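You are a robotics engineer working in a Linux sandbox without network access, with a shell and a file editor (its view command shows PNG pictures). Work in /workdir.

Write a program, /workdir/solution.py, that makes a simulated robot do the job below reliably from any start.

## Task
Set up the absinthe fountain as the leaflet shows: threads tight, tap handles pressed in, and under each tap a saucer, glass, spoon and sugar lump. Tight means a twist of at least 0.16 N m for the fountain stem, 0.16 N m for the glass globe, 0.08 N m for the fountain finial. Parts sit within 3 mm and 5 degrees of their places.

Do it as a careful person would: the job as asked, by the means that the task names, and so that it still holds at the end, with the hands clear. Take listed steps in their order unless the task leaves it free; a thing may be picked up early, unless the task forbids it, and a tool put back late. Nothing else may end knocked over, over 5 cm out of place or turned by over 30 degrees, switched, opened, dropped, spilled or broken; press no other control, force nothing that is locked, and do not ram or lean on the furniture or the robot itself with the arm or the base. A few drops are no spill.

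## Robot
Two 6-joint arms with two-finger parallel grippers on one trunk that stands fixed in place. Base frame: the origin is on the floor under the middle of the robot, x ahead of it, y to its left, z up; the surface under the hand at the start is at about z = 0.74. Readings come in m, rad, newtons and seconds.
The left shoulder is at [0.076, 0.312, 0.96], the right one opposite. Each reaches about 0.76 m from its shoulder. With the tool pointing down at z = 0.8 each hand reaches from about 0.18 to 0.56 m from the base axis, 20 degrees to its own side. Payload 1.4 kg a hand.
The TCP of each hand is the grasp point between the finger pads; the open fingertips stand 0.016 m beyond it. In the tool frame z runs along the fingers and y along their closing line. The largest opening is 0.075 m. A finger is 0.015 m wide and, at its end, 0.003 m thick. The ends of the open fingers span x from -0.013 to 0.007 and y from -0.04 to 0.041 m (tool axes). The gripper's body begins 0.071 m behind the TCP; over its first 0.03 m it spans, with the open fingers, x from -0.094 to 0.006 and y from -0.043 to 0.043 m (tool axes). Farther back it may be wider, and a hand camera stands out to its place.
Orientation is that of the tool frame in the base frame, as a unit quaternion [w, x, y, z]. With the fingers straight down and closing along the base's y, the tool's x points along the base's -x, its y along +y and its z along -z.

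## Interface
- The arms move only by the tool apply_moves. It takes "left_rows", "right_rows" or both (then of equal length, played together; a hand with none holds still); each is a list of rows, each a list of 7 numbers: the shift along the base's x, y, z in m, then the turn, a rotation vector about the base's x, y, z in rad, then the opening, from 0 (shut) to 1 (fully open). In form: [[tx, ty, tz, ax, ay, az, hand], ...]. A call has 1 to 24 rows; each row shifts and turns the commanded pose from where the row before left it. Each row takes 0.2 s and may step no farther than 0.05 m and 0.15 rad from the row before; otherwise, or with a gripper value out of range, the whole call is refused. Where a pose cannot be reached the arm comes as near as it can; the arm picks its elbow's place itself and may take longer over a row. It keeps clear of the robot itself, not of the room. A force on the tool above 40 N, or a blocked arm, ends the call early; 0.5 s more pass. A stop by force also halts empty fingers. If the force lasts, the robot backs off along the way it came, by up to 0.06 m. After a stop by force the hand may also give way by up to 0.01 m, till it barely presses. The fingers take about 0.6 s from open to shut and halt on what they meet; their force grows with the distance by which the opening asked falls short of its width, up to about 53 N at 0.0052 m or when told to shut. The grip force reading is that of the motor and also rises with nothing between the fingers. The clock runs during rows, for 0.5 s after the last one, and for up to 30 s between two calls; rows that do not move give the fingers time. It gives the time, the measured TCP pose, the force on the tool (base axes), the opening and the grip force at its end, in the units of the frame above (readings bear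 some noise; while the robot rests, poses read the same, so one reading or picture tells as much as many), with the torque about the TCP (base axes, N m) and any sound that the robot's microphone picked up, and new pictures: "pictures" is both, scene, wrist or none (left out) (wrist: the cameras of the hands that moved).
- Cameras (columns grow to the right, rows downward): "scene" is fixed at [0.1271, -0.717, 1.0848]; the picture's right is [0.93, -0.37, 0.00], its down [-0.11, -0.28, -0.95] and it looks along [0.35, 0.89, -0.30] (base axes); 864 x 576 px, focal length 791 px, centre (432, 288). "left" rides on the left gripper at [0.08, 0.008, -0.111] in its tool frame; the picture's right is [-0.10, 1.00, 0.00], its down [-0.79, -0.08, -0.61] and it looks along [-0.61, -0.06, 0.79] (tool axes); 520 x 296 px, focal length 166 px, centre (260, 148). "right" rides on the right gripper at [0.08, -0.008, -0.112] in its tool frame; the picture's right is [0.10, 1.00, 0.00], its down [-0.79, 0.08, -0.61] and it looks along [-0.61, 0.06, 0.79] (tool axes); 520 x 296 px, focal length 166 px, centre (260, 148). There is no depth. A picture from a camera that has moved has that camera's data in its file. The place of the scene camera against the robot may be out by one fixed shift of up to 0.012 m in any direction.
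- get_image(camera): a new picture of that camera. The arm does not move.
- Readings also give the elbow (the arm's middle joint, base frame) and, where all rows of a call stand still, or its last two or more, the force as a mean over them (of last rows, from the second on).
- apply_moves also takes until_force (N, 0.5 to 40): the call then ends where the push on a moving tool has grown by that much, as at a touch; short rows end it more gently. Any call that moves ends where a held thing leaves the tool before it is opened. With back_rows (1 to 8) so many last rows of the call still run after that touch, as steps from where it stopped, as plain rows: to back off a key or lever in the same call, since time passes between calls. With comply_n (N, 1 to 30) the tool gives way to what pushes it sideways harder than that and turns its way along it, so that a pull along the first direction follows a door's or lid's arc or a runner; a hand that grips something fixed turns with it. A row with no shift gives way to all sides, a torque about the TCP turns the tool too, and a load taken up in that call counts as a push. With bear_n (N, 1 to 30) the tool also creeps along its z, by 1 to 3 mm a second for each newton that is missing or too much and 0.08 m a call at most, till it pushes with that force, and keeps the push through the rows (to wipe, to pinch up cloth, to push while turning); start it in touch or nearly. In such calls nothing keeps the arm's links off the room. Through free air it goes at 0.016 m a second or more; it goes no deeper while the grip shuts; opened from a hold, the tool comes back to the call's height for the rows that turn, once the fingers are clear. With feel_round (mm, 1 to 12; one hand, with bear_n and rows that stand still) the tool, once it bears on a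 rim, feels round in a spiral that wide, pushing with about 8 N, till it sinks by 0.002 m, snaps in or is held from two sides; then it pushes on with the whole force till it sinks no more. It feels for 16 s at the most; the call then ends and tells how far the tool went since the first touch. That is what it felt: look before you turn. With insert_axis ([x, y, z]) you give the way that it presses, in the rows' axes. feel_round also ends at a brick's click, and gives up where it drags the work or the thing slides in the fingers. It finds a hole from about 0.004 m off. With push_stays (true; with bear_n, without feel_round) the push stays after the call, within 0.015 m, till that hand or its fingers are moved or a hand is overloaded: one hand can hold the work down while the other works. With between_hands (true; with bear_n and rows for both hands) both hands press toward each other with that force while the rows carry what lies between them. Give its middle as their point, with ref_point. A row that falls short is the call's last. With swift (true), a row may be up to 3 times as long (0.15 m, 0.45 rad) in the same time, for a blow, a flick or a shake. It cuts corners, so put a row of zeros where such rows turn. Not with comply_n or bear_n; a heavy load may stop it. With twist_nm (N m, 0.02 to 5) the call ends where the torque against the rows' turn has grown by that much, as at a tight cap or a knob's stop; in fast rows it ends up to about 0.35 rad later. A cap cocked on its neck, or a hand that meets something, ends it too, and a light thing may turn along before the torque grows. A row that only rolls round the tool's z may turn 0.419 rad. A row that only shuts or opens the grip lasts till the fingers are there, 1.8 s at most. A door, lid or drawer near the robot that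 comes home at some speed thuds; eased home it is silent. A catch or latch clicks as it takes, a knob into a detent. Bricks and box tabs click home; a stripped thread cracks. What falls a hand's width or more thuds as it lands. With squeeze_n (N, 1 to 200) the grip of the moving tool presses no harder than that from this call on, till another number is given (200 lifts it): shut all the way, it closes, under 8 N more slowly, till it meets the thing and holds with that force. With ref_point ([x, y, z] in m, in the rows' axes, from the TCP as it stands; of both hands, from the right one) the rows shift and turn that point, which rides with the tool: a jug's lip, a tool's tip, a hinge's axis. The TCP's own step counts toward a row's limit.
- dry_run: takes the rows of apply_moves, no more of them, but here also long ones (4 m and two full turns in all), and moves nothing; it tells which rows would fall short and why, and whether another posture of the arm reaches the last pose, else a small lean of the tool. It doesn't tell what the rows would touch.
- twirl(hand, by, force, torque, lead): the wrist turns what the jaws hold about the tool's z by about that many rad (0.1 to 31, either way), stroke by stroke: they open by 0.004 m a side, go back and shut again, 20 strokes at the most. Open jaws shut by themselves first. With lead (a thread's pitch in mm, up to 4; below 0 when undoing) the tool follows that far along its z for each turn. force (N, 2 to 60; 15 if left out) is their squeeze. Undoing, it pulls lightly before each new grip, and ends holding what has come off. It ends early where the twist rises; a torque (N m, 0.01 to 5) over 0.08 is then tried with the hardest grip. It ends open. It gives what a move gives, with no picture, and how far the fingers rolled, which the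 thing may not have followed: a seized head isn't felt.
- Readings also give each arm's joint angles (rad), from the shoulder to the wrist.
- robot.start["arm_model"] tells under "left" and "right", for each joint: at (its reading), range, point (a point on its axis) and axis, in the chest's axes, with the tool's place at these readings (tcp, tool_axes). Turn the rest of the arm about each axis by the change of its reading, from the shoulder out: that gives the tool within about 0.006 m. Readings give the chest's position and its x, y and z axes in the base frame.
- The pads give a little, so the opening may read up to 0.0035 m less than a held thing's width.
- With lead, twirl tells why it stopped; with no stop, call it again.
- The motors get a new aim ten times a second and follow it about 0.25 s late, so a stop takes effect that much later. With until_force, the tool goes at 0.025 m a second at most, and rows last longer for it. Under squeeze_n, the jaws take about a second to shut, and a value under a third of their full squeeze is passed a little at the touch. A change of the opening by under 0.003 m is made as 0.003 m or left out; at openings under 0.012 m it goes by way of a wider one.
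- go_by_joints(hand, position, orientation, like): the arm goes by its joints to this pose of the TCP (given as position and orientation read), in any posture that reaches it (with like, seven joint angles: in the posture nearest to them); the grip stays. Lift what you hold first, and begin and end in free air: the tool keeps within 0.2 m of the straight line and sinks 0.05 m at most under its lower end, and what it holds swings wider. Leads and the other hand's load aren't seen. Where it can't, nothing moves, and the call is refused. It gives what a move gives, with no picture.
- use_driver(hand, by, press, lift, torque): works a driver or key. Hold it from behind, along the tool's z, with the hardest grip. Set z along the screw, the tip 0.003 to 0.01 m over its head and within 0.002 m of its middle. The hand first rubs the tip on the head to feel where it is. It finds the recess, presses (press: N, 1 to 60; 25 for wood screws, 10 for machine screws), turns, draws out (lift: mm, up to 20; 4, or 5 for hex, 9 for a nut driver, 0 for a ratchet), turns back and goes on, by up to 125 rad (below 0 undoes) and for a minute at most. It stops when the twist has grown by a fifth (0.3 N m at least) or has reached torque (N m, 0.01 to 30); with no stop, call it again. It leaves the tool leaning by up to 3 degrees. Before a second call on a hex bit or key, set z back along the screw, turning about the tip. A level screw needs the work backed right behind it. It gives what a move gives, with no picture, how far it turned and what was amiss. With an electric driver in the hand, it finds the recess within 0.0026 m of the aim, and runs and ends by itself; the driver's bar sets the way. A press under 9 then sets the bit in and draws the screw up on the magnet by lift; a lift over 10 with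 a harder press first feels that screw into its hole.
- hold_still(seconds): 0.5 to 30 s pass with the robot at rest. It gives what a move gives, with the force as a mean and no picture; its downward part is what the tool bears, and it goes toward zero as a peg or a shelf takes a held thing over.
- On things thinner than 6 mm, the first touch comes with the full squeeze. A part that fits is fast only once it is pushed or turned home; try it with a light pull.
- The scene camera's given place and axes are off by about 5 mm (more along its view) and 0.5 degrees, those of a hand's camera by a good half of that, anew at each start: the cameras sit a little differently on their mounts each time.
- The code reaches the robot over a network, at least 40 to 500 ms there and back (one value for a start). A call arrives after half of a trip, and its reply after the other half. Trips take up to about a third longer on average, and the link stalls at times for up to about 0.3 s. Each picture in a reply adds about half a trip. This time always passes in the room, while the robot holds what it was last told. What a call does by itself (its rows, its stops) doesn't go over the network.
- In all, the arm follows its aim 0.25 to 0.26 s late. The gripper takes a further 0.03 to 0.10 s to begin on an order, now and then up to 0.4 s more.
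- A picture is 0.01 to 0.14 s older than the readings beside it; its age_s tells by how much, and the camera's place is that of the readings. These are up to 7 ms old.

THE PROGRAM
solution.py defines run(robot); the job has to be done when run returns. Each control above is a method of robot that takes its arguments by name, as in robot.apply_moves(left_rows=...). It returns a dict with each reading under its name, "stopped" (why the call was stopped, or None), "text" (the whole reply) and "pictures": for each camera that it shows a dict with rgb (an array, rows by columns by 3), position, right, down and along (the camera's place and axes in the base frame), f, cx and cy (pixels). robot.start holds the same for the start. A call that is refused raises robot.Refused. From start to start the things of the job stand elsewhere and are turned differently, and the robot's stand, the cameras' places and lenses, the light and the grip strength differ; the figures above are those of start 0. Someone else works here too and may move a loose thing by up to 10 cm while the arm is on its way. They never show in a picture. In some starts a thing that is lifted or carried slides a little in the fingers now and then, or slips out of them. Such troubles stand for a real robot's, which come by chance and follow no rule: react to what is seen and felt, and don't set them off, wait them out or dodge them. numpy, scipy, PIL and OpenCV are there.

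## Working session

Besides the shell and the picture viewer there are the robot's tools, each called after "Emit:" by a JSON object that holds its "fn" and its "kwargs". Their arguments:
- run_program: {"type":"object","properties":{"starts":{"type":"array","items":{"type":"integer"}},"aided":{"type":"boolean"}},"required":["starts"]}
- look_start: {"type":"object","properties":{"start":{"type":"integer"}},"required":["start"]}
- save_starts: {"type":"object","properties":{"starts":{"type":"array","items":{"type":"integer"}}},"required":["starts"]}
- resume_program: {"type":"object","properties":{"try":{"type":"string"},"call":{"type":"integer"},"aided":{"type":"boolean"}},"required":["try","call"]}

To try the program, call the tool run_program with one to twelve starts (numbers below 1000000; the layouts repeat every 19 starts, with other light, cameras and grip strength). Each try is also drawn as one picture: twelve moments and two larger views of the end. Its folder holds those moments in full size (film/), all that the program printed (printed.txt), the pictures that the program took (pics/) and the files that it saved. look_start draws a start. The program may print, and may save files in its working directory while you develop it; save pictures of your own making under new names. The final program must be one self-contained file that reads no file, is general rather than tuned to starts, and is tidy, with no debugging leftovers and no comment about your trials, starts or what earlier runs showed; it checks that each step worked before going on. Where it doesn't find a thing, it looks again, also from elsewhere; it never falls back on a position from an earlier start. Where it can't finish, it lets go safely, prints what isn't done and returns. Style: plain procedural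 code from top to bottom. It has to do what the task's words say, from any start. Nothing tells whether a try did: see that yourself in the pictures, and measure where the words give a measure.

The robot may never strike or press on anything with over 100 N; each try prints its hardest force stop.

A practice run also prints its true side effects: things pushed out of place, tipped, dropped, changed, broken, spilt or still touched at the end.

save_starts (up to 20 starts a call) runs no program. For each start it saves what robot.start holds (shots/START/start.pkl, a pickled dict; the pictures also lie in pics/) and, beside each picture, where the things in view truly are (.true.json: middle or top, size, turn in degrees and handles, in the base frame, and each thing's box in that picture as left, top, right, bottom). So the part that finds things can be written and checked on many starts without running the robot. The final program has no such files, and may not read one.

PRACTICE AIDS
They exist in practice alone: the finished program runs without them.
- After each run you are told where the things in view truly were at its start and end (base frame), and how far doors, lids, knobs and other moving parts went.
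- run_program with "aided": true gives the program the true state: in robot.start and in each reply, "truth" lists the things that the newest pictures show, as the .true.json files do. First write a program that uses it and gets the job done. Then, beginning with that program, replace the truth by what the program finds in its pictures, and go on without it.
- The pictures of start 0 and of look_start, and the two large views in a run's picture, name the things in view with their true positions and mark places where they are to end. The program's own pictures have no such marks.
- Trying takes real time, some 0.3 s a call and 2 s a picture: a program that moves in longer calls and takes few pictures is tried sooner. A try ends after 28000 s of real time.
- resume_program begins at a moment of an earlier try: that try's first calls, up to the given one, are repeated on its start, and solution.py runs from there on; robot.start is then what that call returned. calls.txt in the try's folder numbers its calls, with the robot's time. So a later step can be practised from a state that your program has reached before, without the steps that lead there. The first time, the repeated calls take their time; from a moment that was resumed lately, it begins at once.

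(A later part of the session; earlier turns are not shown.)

```bash
cd /workdir; cat src/head.py src/kin.py src/solid.py src/parts.py
```

```text
"""Sets up the absinthe fountain with two arms, guided by the hand cameras."""
from types import SimpleNamespace as Bag

import cv2
import numpy as np
from scipy import ndimage, sparse
from scipy.spatial import ConvexHull
from scipy.spatial.transform import Rotation

cv2.setNumThreads(1)
rad = np.radians
norm = np.linalg.norm
rng = np.random.default_rng(0)
HANDS = ("left", "right")
SIDE = {"left": 1.0, "right": -1.0}
JOINTS = [0, 1, 3, 4, 5, 6]
Q_LOW = np.array([-2.583, -1.535, 0.035, -1.535, 0.035, -2.059])
Q_HIGH = np.array([3.019, 2.059, 3.054, 1.535, 3.106, 2.059])
SHOULDER_Z = 0.96
UPPER, FORE_X, FORE_Z, WRIST, PALM, CRANK = 0.264, 0.245, 0.06, 0.074, 0.1663, 0.044
EX, EY, EZ = np.eye(3)


def unit(v):
    v = np.asarray(v, float)
    return v / np.maximum(np.linalg.norm(v, axis=-1, keepdims=True), 1e-12)


def rot(v):
    return Rotation.from_rotvec(v).as_matrix()


def rotvec(R):
    return Rotation.from_matrix(R).as_rotvec()


def pose(R=np.eye(3), p=(0, 0, 0)):
    R, p = np.asarray(R, float), np.asarray(p, float)
    T = np.zeros(np.broadcast_shapes(R.shape[:-2], p.shape[:-1]) + (4, 4))
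    T[..., :3, :3], T[..., :3, 3], T[..., 3, 3] = R, p, 1
    return T


def inv(T):
    Rt = np.swapaxes(T[..., :3, :3], -1, -2)
    return pose(Rt, -(Rt @ T[..., :3, 3:])[..., 0])


def carry(T, pts):
    return np.asarray(pts) @ np.swapaxes(T[..., :3, :3], -1, -2) + T[..., None, :3, 3] if np.ndim(pts) > 1 else (T[..., :3, :3] @ pts) + T[..., :3, 3]


def axis_turn(k, a):
    c, s = np.cos(a), np.sin(a)
    R = np.zeros(np.shape(a) + (3, 3))
    i, j = (k + 1) % 3, (k + 2) % 3
    R[..., k, k], R[..., i, i], R[..., j, j], R[..., i, j], R[..., j, i] = 1, c, c, -s, s
    return R


def links(hand, q):
    """Frames of the turret, upper arm, forearm, wrist, wrist yaw and tool for joint angles q."""
    q, s = np.asarray(q, float), SIDE[hand]
    A = pose(axis_turn(2, -s * q[..., 0]), (0.06, 0.3 * s, SHOULDER_Z))
    B = A @ pose(axis_turn(1, q[..., 1]), (0.02, 0, 0))
    C = B @ pose(axis_turn(1, q[..., 2] - np.pi / 2), (0, 0, UPPER))
    D = C @ pose(axis_turn(1, q[..., 3]), (FORE_X, 0, FORE_Z))
    E = D @ pose(axis_turn(2, s * (q[..., 4] - np.pi / 2)), (WRIST, 0, 0))
    F = E @ pose(axis_turn(0, -s * q[..., 5])) @ pose([[0, 0, 1], [0, 1, 0], [-1, 0, 0]], (PALM, 0, -CRANK))
    return A, B, C, D, E, F


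def fk(hand, q):
    return links(hand, q)[5]


def ik(hand, T):
    """Joint angles for tool poses, and by how much (rad) they stay inside the limits."""
    s = SIDE[hand]
    x, z = T[..., :3, 0], T[..., :3, 2]
    w = T[..., :3, 3] - PALM * z - CRANK * x - (0.06, 0.3 * s, SHOULDER_Z)
    yaw = np.arctan2(w[..., 1], w[..., 0])
    c, n = np.cos(yaw), np.sin(yaw)
    zr, zl = c * z[..., 0] + n * z[..., 1], c * z[..., 1] - n * z[..., 0]
    swing, pitch = np.arcsin(np.clip(zl, -1, 1)), np.arctan2(-z[..., 2], zr)
    pitch = np.where(pitch < -2.0, pitch + 2 * np.pi, pitch)
    r = np.hypot(w[..., 0], w[..., 1]) - 0.02 - WRIST * np.cos(pitch)
    h = w[..., 2] + WRIST * np.sin(pitch)
    fore = np.hypot(FORE_X, FORE_Z)
    bend = (r * r + h * h - UPPER ** 2 - fore ** 2) / (2 * UPPER * fore)
    elbow = np.arccos(np.clip(bend, -1, 1))
    q2 = np.arctan2(r, h) - np.arctan2(fore * np.sin(elbow), UPPER + fore * np.cos(elbow))
    q3 = elbow + np.arctan2(FORE_Z, FORE_X)
    E = axis_turn(2, yaw) @ axis_turn(1, pitch) @ axis_turn(2, swing)
    local = (np.swapaxes(E, -1, -2) @ x[..., None])[..., 0]
    roll = np.arctan2(local[..., 1], -local[..., 2])
    q = np.stack([-s * yaw, q2, q3, pitch - q2 - q3 + np.pi / 2, np.pi / 2 + s * swing, -s * roll], -1)
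    room = np.minimum(q - Q_LOW, Q_HIGH - q).min(-1)
    return q, np.minimum(room, np.where(bend < 1, elbow, (1 - bend) * 10))


def tool_frame(z, y):
    z = unit(z)
    x = unit(np.cross(y, z))
    return np.stack([x, np.cross(z, x), np.broadcast_to(z, x.shape)], -1)


def aim(azimuth, pitch, roll=0.0):
    """Tool orientation pointing along an azimuth, pitched below the level; roll 0 has the camera underneath."""
    return axis_turn(2, azimuth) @ axis_turn(1, np.asarray(pitch) + np.pi / 2) @ axis_turn(2, roll)
def at(x=0, y=0, z=0, turn=(0, 0, 0)):
    """A pose from mm and a rotation vector in degrees."""
    return pose(rot(rad(turn)), np.array([x, y, z]) / 1000)


def lathe(profile, material, place=np.eye(4), solid=True, inside_from=99):
    """A solid of revolution from its outline, given as (radius, height) in mm, counterclockwise.

    Its links are pairs of surface points with their normals; a contour crosses those that turn away from the eye.
    The stretches of the outline from inside_from on show no contour.
    """
    outline = np.array(profile, float) / 1000
    ends = np.roll(outline, -1, 0)
    low, top, cell = np.array([0, outline[:, 1].min() - 0.006]), outline.max(0), 0.0004
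    grid = np.stack(np.meshgrid(*[np.arange(a, b + 0.006, cell) for a, b in zip(low, top)], indexing="ij"), -1)
    distance, inside = np.full(grid.shape[:2], np.inf), np.zeros(grid.shape[:2], bool)
    spacing = np.clip(top[0] / 9, 0.0012, 0.0035)
    normals = unit(ends - outline)[:, ::-1] * (1, -1)
    rings = []
    for k, (a, b) in enumerate(zip(outline, ends)):
        if a[1] != b[1]:
            inside ^= ((a[1] > grid[..., 1]) != (b[1] > grid[..., 1])) & (
                grid[..., 0] < a[0] + (grid[..., 1] - a[1]) * (b[0] - a[0]) / (b[1] - a[1]))
        if a[0] + b[0] > 0:
            along = np.clip((grid - a) @ (b - a) / ((b - a) @ (b - a)), 0, 1)
            distance = np.minimum(distance, norm(grid - a - along[..., None] * (b - a), axis=-1))
            first, last = [unit(normals[k] + n * (n @ normals[k] > 0.8)) for n in (normals[k - 1], normals[(k + 1) % len(normals)])]
            if k < inside_from:
                rings.append(np.linspace(np.r_[a, first], np.r_[b, last], int(norm(b - a) / spacing) + 2))
    rings = np.concatenate(rings + [rings[0][:1]] * int(outline[:, 0].min() > 0 and inside_from > len(outline)))
    turn = np.linspace(0, 2 * np.pi, int(2 * np.pi * top[0] / spacing) + 7)
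    c, s = np.cos(turn)[:, None], np.sin(turn)[:, None]
    r, z, nr, nz = rings.T
    mesh = np.stack([r * c, r * s, z + 0 * c, nr * c, nr * s, nz + 0 * c], -1)
    links = np.concatenate([np.concatenate([mesh[1:, :-1], mesh[1:, 1:]], -1).reshape(-1, 12),
                            np.concatenate([mesh[:-1], mesh[1:]], -1).reshape(-1, 12)])
    links = links[(norm(links[:, :6] - links[:, 6:], axis=1) > 1e-6) & (norm(links[:, :2], axis=1) > 1e-4)]
    return Bag(planes=None, place=place, material=material, solid=solid, links=links, skin=mesh[1:].reshape(-1, 6),
               table=np.float32(np.where(inside, -distance, distance)), low=low, cell=cell,
               box=np.array([[-top[0], -top[0], outline[:, 1].min()], [top[0], top[0], top[1]]]))


def hull(corners, material, place=np.eye(4), solid=True):
    """A convex solid from its corners in mm."""
    corners = np.array(corners, float) / 1000
    body = ConvexHull(corners)
    spacing = np.clip(np.ptp(corners, axis=0).max() / 60, 0.0015, 0.02)
    links, skin = [], []
    for k, (face, neighbours) in enumerate(zip(body.simplices, body.neighbors)):
        normal = body.equations[k, :3]
        for corner, neighbour in enumerate(neighbours):
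            a, b = corners[np.delete(face, corner)]
            if neighbour > k and normal @ body.equations[neighbour, :3] < 0.9999:
                count = int(norm(b - a) / spacing) + 1
                links += [np.r_[p, normal, p, body.equations[neighbour, :3]] for p in a + np.outer(np.arange(count) + 0.5, b - a) / count]
        count = int(norm(np.cross(*(corners[face[1:]] - corners[face[0]]))) / (3 * spacing) ** 2) + 1
        skin.append(np.c_[rng.dirichlet(np.ones(3), count) @ corners[face], np.tile(normal, (count, 1))])
    links = np.array(links)
    return Bag(planes=np.unique(body.equations.round(6), axis=0), place=place, material=material, solid=solid, links=links,
               skin=np.concatenate(skin + [np.c_[links[:, :3], unit(links[:, 3:6] + links[:, 9:])]]),
               box=np.array([corners.min(0), corners.max(0)]))


def slab(outline, bottom, top, material, place=np.eye(4)):
    return hull([(x, y, z) for x, y in outline for z in (bottom, top)], material, place)


def block(low, high, material, place=np.eye(4)):
    return slab([(x, y) for x in (low[0], high[0]) for y in (low[1], high[1])], low[2], high[2], material, place)


def rod(radius, bottom, top, material, place=np.eye(4), solid=True):
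    return lathe([(0, bottom), (radius, bottom), (radius, top), (0, top)], material, place, solid)


def piece_distance(piece, p):
    if piece.planes is not None:
        outside = norm(np.maximum(np.maximum(piece.box[0] - p, p - piece.box[1]), 0), axis=1)
        inside = (p @ piece.planes[:, :3].T + piece.planes[:, 3]).max(1)
        return np.where(outside > 0, np.maximum(outside, inside), inside)
    cells = (np.stack([np.hypot(p[:, 0], p[:, 1]), p[:, 2]], 1) - piece.low) / piece.cell
    kept = np.clip(cells, 0, np.array(piece.table.shape) - 1)
    near, beyond = piece.table[tuple(np.rint(kept).astype(int).T)], norm(cells - kept, axis=1) * piece.cell
    return np.where(beyond > 0, np.hypot(beyond + 0.006, np.sqrt(np.maximum(near ** 2 - 0.006 ** 2, 0))), near)


def pieces_distance(pieces, points):
    return np.min([piece_distance(p, carry(inv(p.place), points)) for p in pieces if p.solid] + [np.ones(len(points))], 0)


def thinned(points, spacing):
    """Indices that keep one of the points in each cell of a grid."""
    cells = np.floor(points / spacing).astype(np.int64)
    return np.unique(cells @ 10007 ** np.arange(points.shape[1]), return_index=True)[1]


def shape(*pieces, **traits):
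    """Joins pieces; what lies buried in another piece is left out of the links and the skin."""
    links, skins, materials, paints = [], [], [], []
    for piece in pieces:
        R, rest = piece.place[:3, :3], [p for p in pieces if p is not piece]
        alike = [p for p in rest if p.material == piece.material]
        own = (piece.links.reshape(-1, 3) @ R.T).reshape(-1, 4, 3) + np.outer((1, 0, 1, 0), piece.place[:3, 3])
        lean = 0.0005 * (own[:, 1] - own[:, 3])
        kept = (pieces_distance(rest, own[:, 0]) > -0.0004) & (
            np.minimum(pieces_distance(alike, own[:, 0] + lean), pieces_distance(alike, own[:, 0] - lean)) > -0.0002)
        links.append(own[kept])
        materials += [piece.material] * kept.sum()
        skin = np.c_[carry(piece.place, piece.skin[:, :3]), piece.skin[:, 3:] @ R.T]
        skins.append(skin[(pieces_distance(rest, skin[:, :3] + 0.001 * skin[:, 3:]) > 0) & piece.solid])
        paints += [piece.material] * len(skins[-1])
    links, skin = np.concatenate(links), np.concatenate(skins)
    box = np.array([links[:, 0].min(0), links[:, 0].max(0)])
    size = norm(box[1] - box[0]) / 2
    few = thinned(skin[:, :3], np.clip(size / 9, 0.003, 0.008))
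    crease = (norm(links[:, 0] - links[:, 2], axis=1) < 1e-6) & ((links[:, 1] * links[:, 3]).sum(1) < 0.85)
    return Bag(pieces=pieces, links=np.float32(links), crease=crease, materials=np.array(materials), skin=skin[few, :3],
               normals=skin[few, 3:], paints=np.array(paints)[few], centre=box.mean(0), size=size,
               corners=np.stack(np.meshgrid(*box.T), -1).reshape(-1, 3), **traits)


def distance_to(form, place, points, reach=0.1):
    """Signed distances from points to a shape at a place; those beyond reach come back as reach."""
    corners = carry(place, form.corners)
    low, high = corners.min(0) - reach, corners.max(0) + reach
    near = np.nonzero((points[:, 1] > low[1]) & (points[:, 1] < high[1]) & (points[:, 2] < high[2]))[0]
    near = near[(points[near, 0] > low[0]) & (points[near, 0] < high[0]) & (points[near, 2] > low[2])]
    result = np.full(len(points), reach)
    if len(near):
        result[near] = np.minimum(reach, pieces_distance(form.pieces, carry(inv(place), points[near])))
    return result


def blocked(form, place, points, eye, slack=0.0004):
    """Which of the points a shape hides from the eye; it counts as that much thinner."""
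    result = np.zeros(len(points), bool)
    for piece in form.pieces:
        if not piece.solid or piece.material == GLASS:
            continue
        back = inv(place @ piece.place)
        p = carry(back, points)
        way = carry(back, eye) - p
        with np.errstate(divide="ignore", invalid="ignore"):
            if piece.planes is None:
                cuts = np.sort((piece.box[:, None] + np.outer((slack, -slack), np.ones(3))[:, None] - p) / way, 0)
                enter, leave = np.maximum(cuts[0].max(1), 0), np.minimum(cuts[1].min(1), 1)
            else:
                slope = way @ piece.planes[:, :3].T
                cuts = -(p @ piece.planes[:, :3].T + piece.planes[:, 3] + slack) / slope
                enter, leave = np.where(slope < 0, cuts, 0).max(1), np.where(slope >= 0, cuts, 1).min(1)
        hit = np.nonzero((np.maximum(enter, 0) < np.minimum(leave, 1)) & ~result)[0]
        if piece.planes is None and len(hit):
            steps = enter[hit, None] + (leave - enter)[hit, None] * np.linspace(0, 1, 24) ** 1.5
            inner = piece_distance(piece, (p[hit, None] + steps[..., None] * way[hit, None]).reshape(-1, 3))
            hit = hit[inner.reshape(steps.shape).min(1) < -slack]
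        result[hit] = True
    return result


def contour(form, place, eye):
    """Points on the edges that an eye sees of a shape: their outward normals, materials, and which are on an outline."""
    local = np.float32(carry(inv(place), eye))
    p, n, q, m = form.links.transpose(1, 0, 2)
    a, b = np.einsum("ij,ij->i", local - p, n), np.einsum("ij,ij->i", local - q, m)
    outline = (a > 0) != (b > 0)
    found = np.nonzero(outline | form.crease & ((a > 0) | (form.materials == GLASS)))[0]
    p, n, q, m, a, b, outline = (x[found] for x in (p, n, q, m, a, b, outline))
    share = np.where(outline, a / np.where(outline, a - b, 1), 0)[:, None]
    points = p + share * (q - p)
    normals = np.where(outline[:, None], n + share * (m - n), np.cross(np.cross(n, m), local - points))
    return carry(place, points), unit(normals) @ place[:3, :3].T, form.materials[found], outline
GOLD, STEEL, GLASS, WHITE, WOOD, RED, BLUE, BLACK, GREY = range(9)
ALONG_X = (0, 90, 0)
FINGER = shape(hull([(6, 0, 16), (-9, 0, 16), (6, 3, 16), (-9, 3, 16), (6, 0, -52), (6, 24, -52), (-60, 0, -40), (-94, 0, -52), (-94, 24, -52),
                     (6, 0, -68), (6, 24, -68), (-94, 0, -68), (-94, 24, -68)], GREY))
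FINGER2 = shape(hull([(x, -y, z) for x, y, z in [(6, 0, 16), (-9, 0, 16), (6, 3, 16), (-9, 3, 16), (6, 0, -52), (6, 24, -52), (-60, 0, -40), (-94, 0, -52), (-94, 24, -52),
                     (6, 0, -68), (6, 24, -68), (-94, 0, -68), (-94, 24, -68)]], GREY))
PALM_SHAPE = shape(block((-94, -45, -100), (6, 45, -62), GREY), rod(32, -170, -100, GREY, at(-44)))


def hand_parts(opening):
    return [(FINGER, at(y=500 * opening)), (FINGER2, at(y=-500 * opening)), (PALM_SHAPE, np.eye(4))]


def tap(side):
    turn = at(turn=(0, 0, 90 - 90 * side))
    return [rod(4.9, 15, 79, GOLD, turn @ at(z=9.2, turn=ALONG_X)),
            lathe([(0, 0), (7.4, 0), (9.3, 3), (9.3, 22.4), (5.8, 22.4), (4.8, 21.4), (4.8, 8), (0, 8)], GOLD, turn @ at(86)),
            rod(3, 93, 111, GOLD, turn @ at(z=9.5, turn=ALONG_X)),
            rod(3, -1, 11, GOLD, turn @ at(111, 0, 9.2, (0, 135, 0))),
            rod(3, -11.8, 3, GOLD, turn @ at(118))]


SHAPES = {
    "plinth": shape(block((-175, -62.5, 0), (175, 62.5, 20), WHITE),
                    lathe([(0, 20), (3.7, 20), (3.7, 30.5), (2.9, 31.5), (2.9, 33), (0, 33)], GOLD),
                    *[lathe([(36.2, 17), (37.2, 17), (37.2, 20), (36.2, 20)], STEEL, at(x), solid=False) for x in (-117.5, 117.5)]),
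    "stem": shape(lathe([(4.4, 0), (22.9, 0), (22.9, 5), (15.7, 10), (10.9, 18), (8.9, 30), (9.2, 50), (13.4, 70), (15.5, 90),
                         (13.3, 110), (9.9, 135), (8.5, 160), (8.3, 190), (14.4, 200), (14.4, 210), (4.2, 210), (4.2, 237), (3, 240),
                         (0, 240), (0, 14), (4.4, 14)], GOLD)),
    "bar": shape(lathe([(5.2, 0), (15.5, 0), (17.8, 3.5), (17.8, 15), (16.3, 18.4), (5.2, 18.4)], GOLD), *tap(1), *tap(-1)),
    "bar stand": shape(block((-60, -23.5, 0), (60, 23.5, 15.3), WOOD), rod(15.8, 15.3, 31.5, WOOD)),
    "washer": shape(lathe([(5.4, 0), (15.9, 0), (15.9, 3), (5.4, 3)], RED)),
    "washer stand": shape(lathe([(0, 0), (21.8, 0), (21.8, 6), (8.7, 6), (8.7, 16), (4, 16), (4, 23), (0, 23)], WOOD)),
    "globe": shape(lathe([(5, 0), (25, 0), (25, 4), (21, 7), (29, 16), (0, 16), (0, 12), (5, 12)], GOLD),
                   lathe([(29, 16), (42, 30), (52.5, 52), (55, 72), (50.5, 98), (40.5, 116), (31, 129), (33, 140), (30, 140),
                          (28, 128), (47, 98), (52, 70), (39, 31), (28, 20)], GLASS, inside_from=8)),
    "handle": shape(lathe([(0, 0), (3.7, 0), (4.5, 1), (4.5, 13.7), (7.9, 13.7), (7.9, 17), (0, 17)], GOLD),
                    block((-10.8, -2.7, 17), (10.8, 2.7, 35), BLACK)),
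    "holder": shape(block((-51.5, -20, 0), (51.5, 20, 18), WOOD)),
    "guard": shape(lathe([(0, 0), (25, 0), (25, 3), (2.9, 4.5), (2.9, 101), (6.7, 101), (6.7, 112.6), (0, 112.6)], STEEL)),
    "lid": shape(lathe([(0, 0), (27.8, 0), (27.8, 7.6), (36.2, 7.6), (36.2, 15.6), (28, 21.5), (14, 26.6), (2.2, 28), (2.2, 36.6),
                        (0, 36.6)], GOLD)),
    "finial": shape(lathe([(2.4, 0), (9.1, 0), (9.1, 3.2), (6.6, 7), (10.8, 12.2), (10.8, 22.5), (4.7, 30), (0, 33), (0, 10),
                           (2.4, 10)], GOLD)),
    "saucer": shape(lathe([(0, 0), (34.5, 0), (35.5, 5), (50, 15.6), (48.6, 17.8), (33.5, 7.5), (32.5, 4.3), (0, 4.3)], WHITE),
                    lathe([(50, 15.6), (52.3, 15.6), (52.3, 18.2), (48.6, 18.2)], BLUE)),
    "glass": shape(lathe([(0, 0), (30.5, 0), (30.5, 2), (6.5, 7), (5.8, 25), (14.5, 36), (20.6, 50), (18.8, 61), (26, 78),
                          (30.5, 100), (34, 124.5), (32, 124.5), (24, 78), (17, 50), (0, 38)], GLASS, inside_from=11)),
    "spoon": shape(slab([(47.5, 0), (19.7, 21), (-27.4, 21), (-42.7, 4.6), (-42.7, -4.6), (-27.4, -21), (19.7, -21)], 0, 2, STEEL),
                   slab([(-40, 4.6), (-108, 6.6), (-111.3, 3), (-111.3, -3), (-108, -6.6), (-40, -4.6)], 0, 2, STEEL)),
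    "rack": shape(block((40, -75, 0), (50, 75, 12), WOOD), block((-50, -75, 0), (-40, 75, 12), WOOD), block((-42, -8, 0), (42, 8, 4), WOOD)),
    "sugar": shape(block((-7.8, -7.8, 0), (7.8, 7.8, 16), WHITE)),
    "dish": shape(lathe([(0, 0), (34.4, 0), (39, 7.5), (37, 8.2), (32.6, 4), (0, 4)], STEEL)),
}
```

```bash
cd /workdir; cat src/arm.py src/calib.py
```

```text
STIFFNESS = np.array([80.0, 80.0, 80.0, 10.0, 10.0, 10.0])
STICTION = np.array([2.5, 3.5, 3.5, 3.5, 3.0, 2.5]) * 1e-3
LINK_MASSES = [(1, 1.47, (0, 0, 0.132)), (2, 0.98, (0.12, 0, 0.054)), (3, 0.47, (0.06, 0, 0)),
               (4, 0.4, (0, 0, 0)), (5, 0.7, (-0.035, 0, -0.09))]
MAX_GAP = 0.075

S = Bag(robot=None, now=None, aim={}, gap={}, held={}, offset={}, flex={}, mount={}, things={}, views=[])


class Trouble(Exception):
    """A step did not go as planned and has to be tried again."""


def jacobian(hand, q, point=None):
    """Turn (first three rows) and shift of a point riding on the tool, for each joint."""
    frames, s = links(hand, q), SIDE[hand]
    point = frames[5][..., :3, 3] if point is None else point
    axes = np.stack([k * f[..., :3, i] for f, i, k in zip(frames, (2, 1, 1, 1, 2, 2), (-s, 1, 1, 1, s, -s))], -2)
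    origins = np.stack([frames[k][..., :3, 3] for k in (0, 1, 2, 3, 4, 4)], -2)
    return np.swapaxes(np.concatenate([axes, np.cross(axes, point[..., None, :] - origins)], -1), -1, -2)


def own_torque(hand, q):
    frames, torque = links(hand, q), np.zeros(np.shape(q))
    for k, mass, centre in LINK_MASSES:
        torque[..., :k + 1] -= 9.81 * mass * jacobian(hand, q, carry(frames[k], np.array(centre, float)))[..., 5, :k + 1]
    return torque


def load_torque(hand, q):
    held = S.held[hand]
    if held is None:
        return np.zeros(np.shape(q))
    return -9.81 * held.mass * jacobian(hand, q, carry(fk(hand, q) @ held.in_hand, held.shape.centre))[..., 5, :]


def bend(hand, q):
    """What the true joint angles have beyond the read ones."""
    return S.offset[hand] + S.flex[hand] * (own_torque(hand, q) + load_torque(hand, q))


def read_joints(hand):
    q = np.array(S.now[hand + "_joint angles"])[JOINTS]
    J = jacobian(hand, q)[3:]
    return q + J.T @ np.linalg.solve(J @ J.T + 0.05 * np.eye(3), S.now[hand + "_position"] - fk(hand, q)[:3, 3])


def joints(hand):
    q = read_joints(hand)
    return q + bend(hand, q)


def tool(hand):
    return fk(hand, joints(hand))


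def gap(hand):
    return S.now[hand + "_finger_gap"]


def call(name, **arguments):
    S.now = getattr(S.robot, name)(**arguments)
    return S.now


def motor_aim(hand, q):
    """The joint command that holds the true joint angles q against the load."""
    read = q - bend(hand, q)
    return read - load_torque(hand, read) / STIFFNESS


def rows_to(hand, aims, gaps):
    T = np.concatenate([S.aim[hand][None], fk(hand, np.clip(aims, Q_LOW + 0.02, Q_HIGH - 0.02))])
    turns = rotvec(T[1:, :3, :3] @ np.swapaxes(T[:-1, :3, :3], 1, 2))
    return np.c_[np.diff(T[:, :3, 3], axis=0), turns, np.clip(np.broadcast_to(gaps, len(turns)) / MAX_GAP, 0, 1)], T[1:]


def send(hand, aims, gaps=None, **options):
    """Plays a list of joint commands, one for each row; tells why it stopped early, if it did."""
    gaps = S.gap[hand] if gaps is None else np.asarray(gaps, float)
    rows, poses = rows_to(hand, np.atleast_2d(aims), gaps)
    call("apply_moves", **{hand + "_rows": rows.tolist()}, pictures="none", **options)
    S.aim[hand], S.gap[hand] = poses[-1], float(np.ravel(gaps)[-1])
    if S.now["stopped"] or "short" in S.now["text"]:
        S.aim[hand] = fk(hand, read_joints(hand))
        return S.now["stopped"] or "fell short"
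    return None


def aimed(hand):
    return ik(hand, S.aim[hand])[0]


def follow(hand, path, speed=1.0, **options):
    """Moves through true joint angles, easing in and out; speed 1 is about 0.17 m a second."""
    path = np.concatenate([aimed(hand)[None], motor_aim(hand, np.atleast_2d(path))])
    fine = np.concatenate([np.linspace(a, b, 12, endpoint=False) for a, b in zip(path, path[1:])] + [path[-1:]])
    T = fk(hand, fine)
    turn = np.linalg.norm(rotvec(T[1:, :3, :3] @ np.swapaxes(T[:-1, :3, :3], 1, 2)), axis=1)
    cost = np.maximum(np.linalg.norm(np.diff(T[:, :3, 3], axis=0), axis=1) / 0.034, turn / 0.135)
    far = np.r_[0, np.cumsum(np.maximum(cost, np.abs(np.diff(fine, axis=0)).max(1) / 0.16) + 1e-9)] / speed
    legs = int(np.ceil(far[-1] / 21))
    for leg in range(legs):
        count = int(np.ceil(far[-1] / legs)) + 2
        pace = np.minimum(1, np.minimum(np.arange(1, count + 1), np.arange(count, 0, -1)) / 2.5)
        at = (leg + np.cumsum(pace) / pace.sum()) * far[-1] / legs
        aims = np.stack([np.interp(at, far, fine[:, j]) for j in range(6)], 1)
        step = np.diff(np.r_[aimed(hand)[None], aims], axis=0)
        stopped = send(hand, aims + STICTION * np.tanh(np.cumsum(step[::-1], 0)[::-1] / 0.004) * (speed < 0.6), **options)
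        if stopped:
            return stopped
    return None
CAMERA_AXES = [[-0.0976, 0.9952, 0.0], [-0.7868, -0.0772, -0.6123], [-0.6094, -0.0598, 0.7906]]
CAMERA_PLACE = (0.080, 0.0079, -0.1115)
USUAL_FLEX = rad([0.0, 0.042, 0.025, 0.32, 0.62, 0.35])


def nominal_mount(hand):
    s = SIDE[hand]
    u, _, vt = np.linalg.svd(np.array(CAMERA_AXES).T * [[s, 1, 1], [1, s, s], [s, 1, 1]])
    return pose(u @ vt, np.multiply(CAMERA_PLACE, (1, s, 1)))


def snap(hand):
    """A new picture of a hand's camera, with all that is needed to place it."""
    picture = S.robot.get_image(camera=hand)["pictures"][hand]
    q = read_joints(hand)
    view = Bag(hand=hand, rgb=np.asarray(picture["rgb"], np.uint8), f=picture["f"], read=q, gap=gap(hand),
               centre=np.array([picture["cx"], picture["cy"]]) - 0.5, torque=own_torque(hand, q) + load_torque(hand, q),
               time=S.now["clock"], gaps={h: gap(h) for h in HANDS}, facing=read_joints(other(hand)))
    view.facing_torque = own_torque(other(hand), view.facing) + load_torque(other(hand), view.facing)
    place_view(view)
    prepare(view)
    return view


def place_view(view, play=0.0):
    view.q = view.read + S.offset[view.hand] + S.flex[view.hand] * view.torque + play
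    view.tool = fk(view.hand, view.q)
    view.pose = view.tool @ S.mount[view.hand]
    partner = other(view.hand)
    q = view.facing + S.offset[partner] + S.flex[partner] * view.facing_torque
    view.tools = {view.hand: view.tool, partner: fk(partner, q)}
    view.arm = np.c_[arm_balls(partner, q, 0)][np.r_[:ARM_COUNT, -5:0]]


def project(view, points):
    """Pixels and depths of points in the base frame."""
    local = (points - view.pose[:3, 3]) @ view.pose[:3, :3]
    return local[..., :2] / np.maximum(local[..., 2:], 1e-3) * view.f + view.centre, local[..., 2]


def camera_rays(view, pixels):
    return unit(np.concatenate([(pixels - view.centre) / view.f, np.ones(np.shape(pixels)[:-1] + (1,))], -1))


def describe(view):
    grey = (255 * (cv2.cvtColor(view.rgb, cv2.COLOR_RGB2GRAY) / 255) ** 0.7).astype(np.uint8)
    sift = cv2.SIFT_create(900, contrastThreshold=0.015, enable_precise_upscale=True)
    spots, looks = sift.detectAndCompute(grey, cv2.erode(np.uint8(~hand_mask(view)), np.ones((9, 9))))
    view.spots = camera_rays(view, np.array([k.pt for k in spots]))
    view.sizes = np.array([k.size for k in spots])
    view.looks = np.sqrt(looks / looks.sum(1, keepdims=True))


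def match_views(views):
    """Pairs of like spots, as rows of view, spot, view, spot."""
    pairs = []
    for i, a in enumerate(views):
        for j, b in enumerate(views[:i]):
            likeness = a.looks @ b.looks.T
            best = likeness.argmax(1)
            top = np.partition(likeness, -2, 1)[:, -2:]
            ia = np.nonzero((1 - top[:, 1] < 0.62 * (1 - top[:, 0])) & (likeness.argmax(0)[best] == np.arange(len(best))))[0]
            pairs.append(np.c_[np.full(len(ia), i), ia, np.full(len(ia), j), best[ia]])
    return np.concatenate(pairs)


def ray_miss(a, b, base):
    return (np.cross(a, b) * base).sum(1) / np.sqrt((np.cross(base, a) ** 2 + np.cross(base, b) ** 2).sum(1) + 1e-7)


def calibrate(views, pairs, mount_terms=None):
    """Finds joint offsets, joint flex and camera mounts that make the rays of matched spots meet."""
    count = len(views)
    first = np.cumsum([0] + [len(v.spots) for v in views])
    spots, sizes = np.concatenate([v.spots for v in views]), np.concatenate([v.sizes for v in views])
    ia, ib = first[pairs[:, 0]] + pairs[:, 1], first[pairs[:, 2]] + pairs[:, 3]
    uses = np.bincount(np.r_[ia, ib])
    noise = (0.25 + 0.035 * (sizes[ia] + sizes[ib])) / views[0].f * np.sqrt(spots[ia, 2] * spots[ib, 2])
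    spread = np.r_[np.tile(np.r_[rad([1.0, 0.3, 0.3, 3, 3, 3]), 0.2 * USUAL_FLEX + 1e-6, [rad(0.3)] * 3, 0.003, 0.003, 0.005], 2),
                   np.tile(rad([0.04, 0.04, 0.05, 0.08, 0.08, 0.08]), count)]
    x = np.zeros(len(spread))
    for k, hand in enumerate(HANDS):
        change = inv(nominal_mount(hand)) @ S.mount[hand]
        x[18 * k:18 * k + 18] = np.r_[S.offset[hand], S.flex[hand] - USUAL_FLEX, rotvec(change[:3, :3]), change[:3, 3]]
    for tolerance in [40, 30, 20, 15, 10, 7, 5, 4, 3, 2, 2, 2, 2, 2, 0]:
        for k, hand in enumerate(HANDS):
            own = x[18 * k:18 * k + 18]
            S.offset[hand], S.flex[hand] = own[:6].copy(), USUAL_FLEX + own[6:12]
            S.mount[hand] = nominal_mount(hand) @ pose(rot(own[12:15]), own[15:])
        chain = np.zeros((count, 6, len(x)))
        for i, v in enumerate(views):
            place_view(v, x[36 + 6 * i:42 + 6 * i])
            J, k = jacobian(v.hand, v.q, v.pose[:3, 3]), 18 * HANDS.index(v.hand)
            chain[i, :, k:k + 18] = np.c_[J, J * v.torque, np.kron(np.eye(2), v.pose[:3, :3])]
            chain[i, :, 36 + 6 * i:42 + 6 * i] = J
        poses = np.array([v.pose for v in views])
        a = np.einsum("nij,nj->ni", poses[pairs[:, 0], :3, :3], spots[ia])
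        b = np.einsum("nij,nj->ni", poses[pairs[:, 2], :3, :3], spots[ib])
        base = poses[pairs[:, 0], :3, 3] - poses[pairs[:, 2], :3, 3]
        miss = ray_miss(a, b, base)
        if tolerance == 0:
            break
        shifts = np.stack([ray_miss(a, b, base + 1e-6 * e) - miss for e in np.eye(3)], 1) * 1e6
        turns_a = np.stack([ray_miss(a + 1e-6 * np.cross(e, a), b, base) - miss for e in np.eye(3)], 1) * 1e6
        turns_b = -turns_a - np.cross(base, shifts)
        weight = 1 / (1 + (miss / noise / tolerance) ** 2) / noise / np.sqrt((uses[ia] + uses[ib]) / 2) / max(1, tolerance / 6)
        columns = np.c_[6 * pairs[:, :1] + np.arange(6), 6 * pairs[:, 2:3] + np.arange(6)]
        J = sparse.csr_matrix(((np.c_[turns_a, shifts, turns_b, -shifts] * weight[:, None]).ravel(), columns.ravel(),
                               12 * np.arange(len(miss) + 1)), shape=(len(miss), 6 * count))
        chain = chain.reshape(6 * count, -1)
        H = chain.T @ (J.T @ J).toarray() @ chain + np.diag(spread ** -2.0)
        g = chain.T @ (J.T @ (miss * weight)) + x / spread ** 2
        for k, hand in enumerate(HANDS):
            if mount_terms:
                span = slice(18 * k + 12, 18 * k + 18)
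                information, measured = mount_terms[hand]
                H[span, span] += information
                g[span] += information @ (x[span] - measured)
        x -= np.linalg.solve(H, g)
    S.calibration = Bag(x=x, doubt=np.linalg.inv(H)[:36, :36])
    return np.abs(miss) < 2.5 * noise
```

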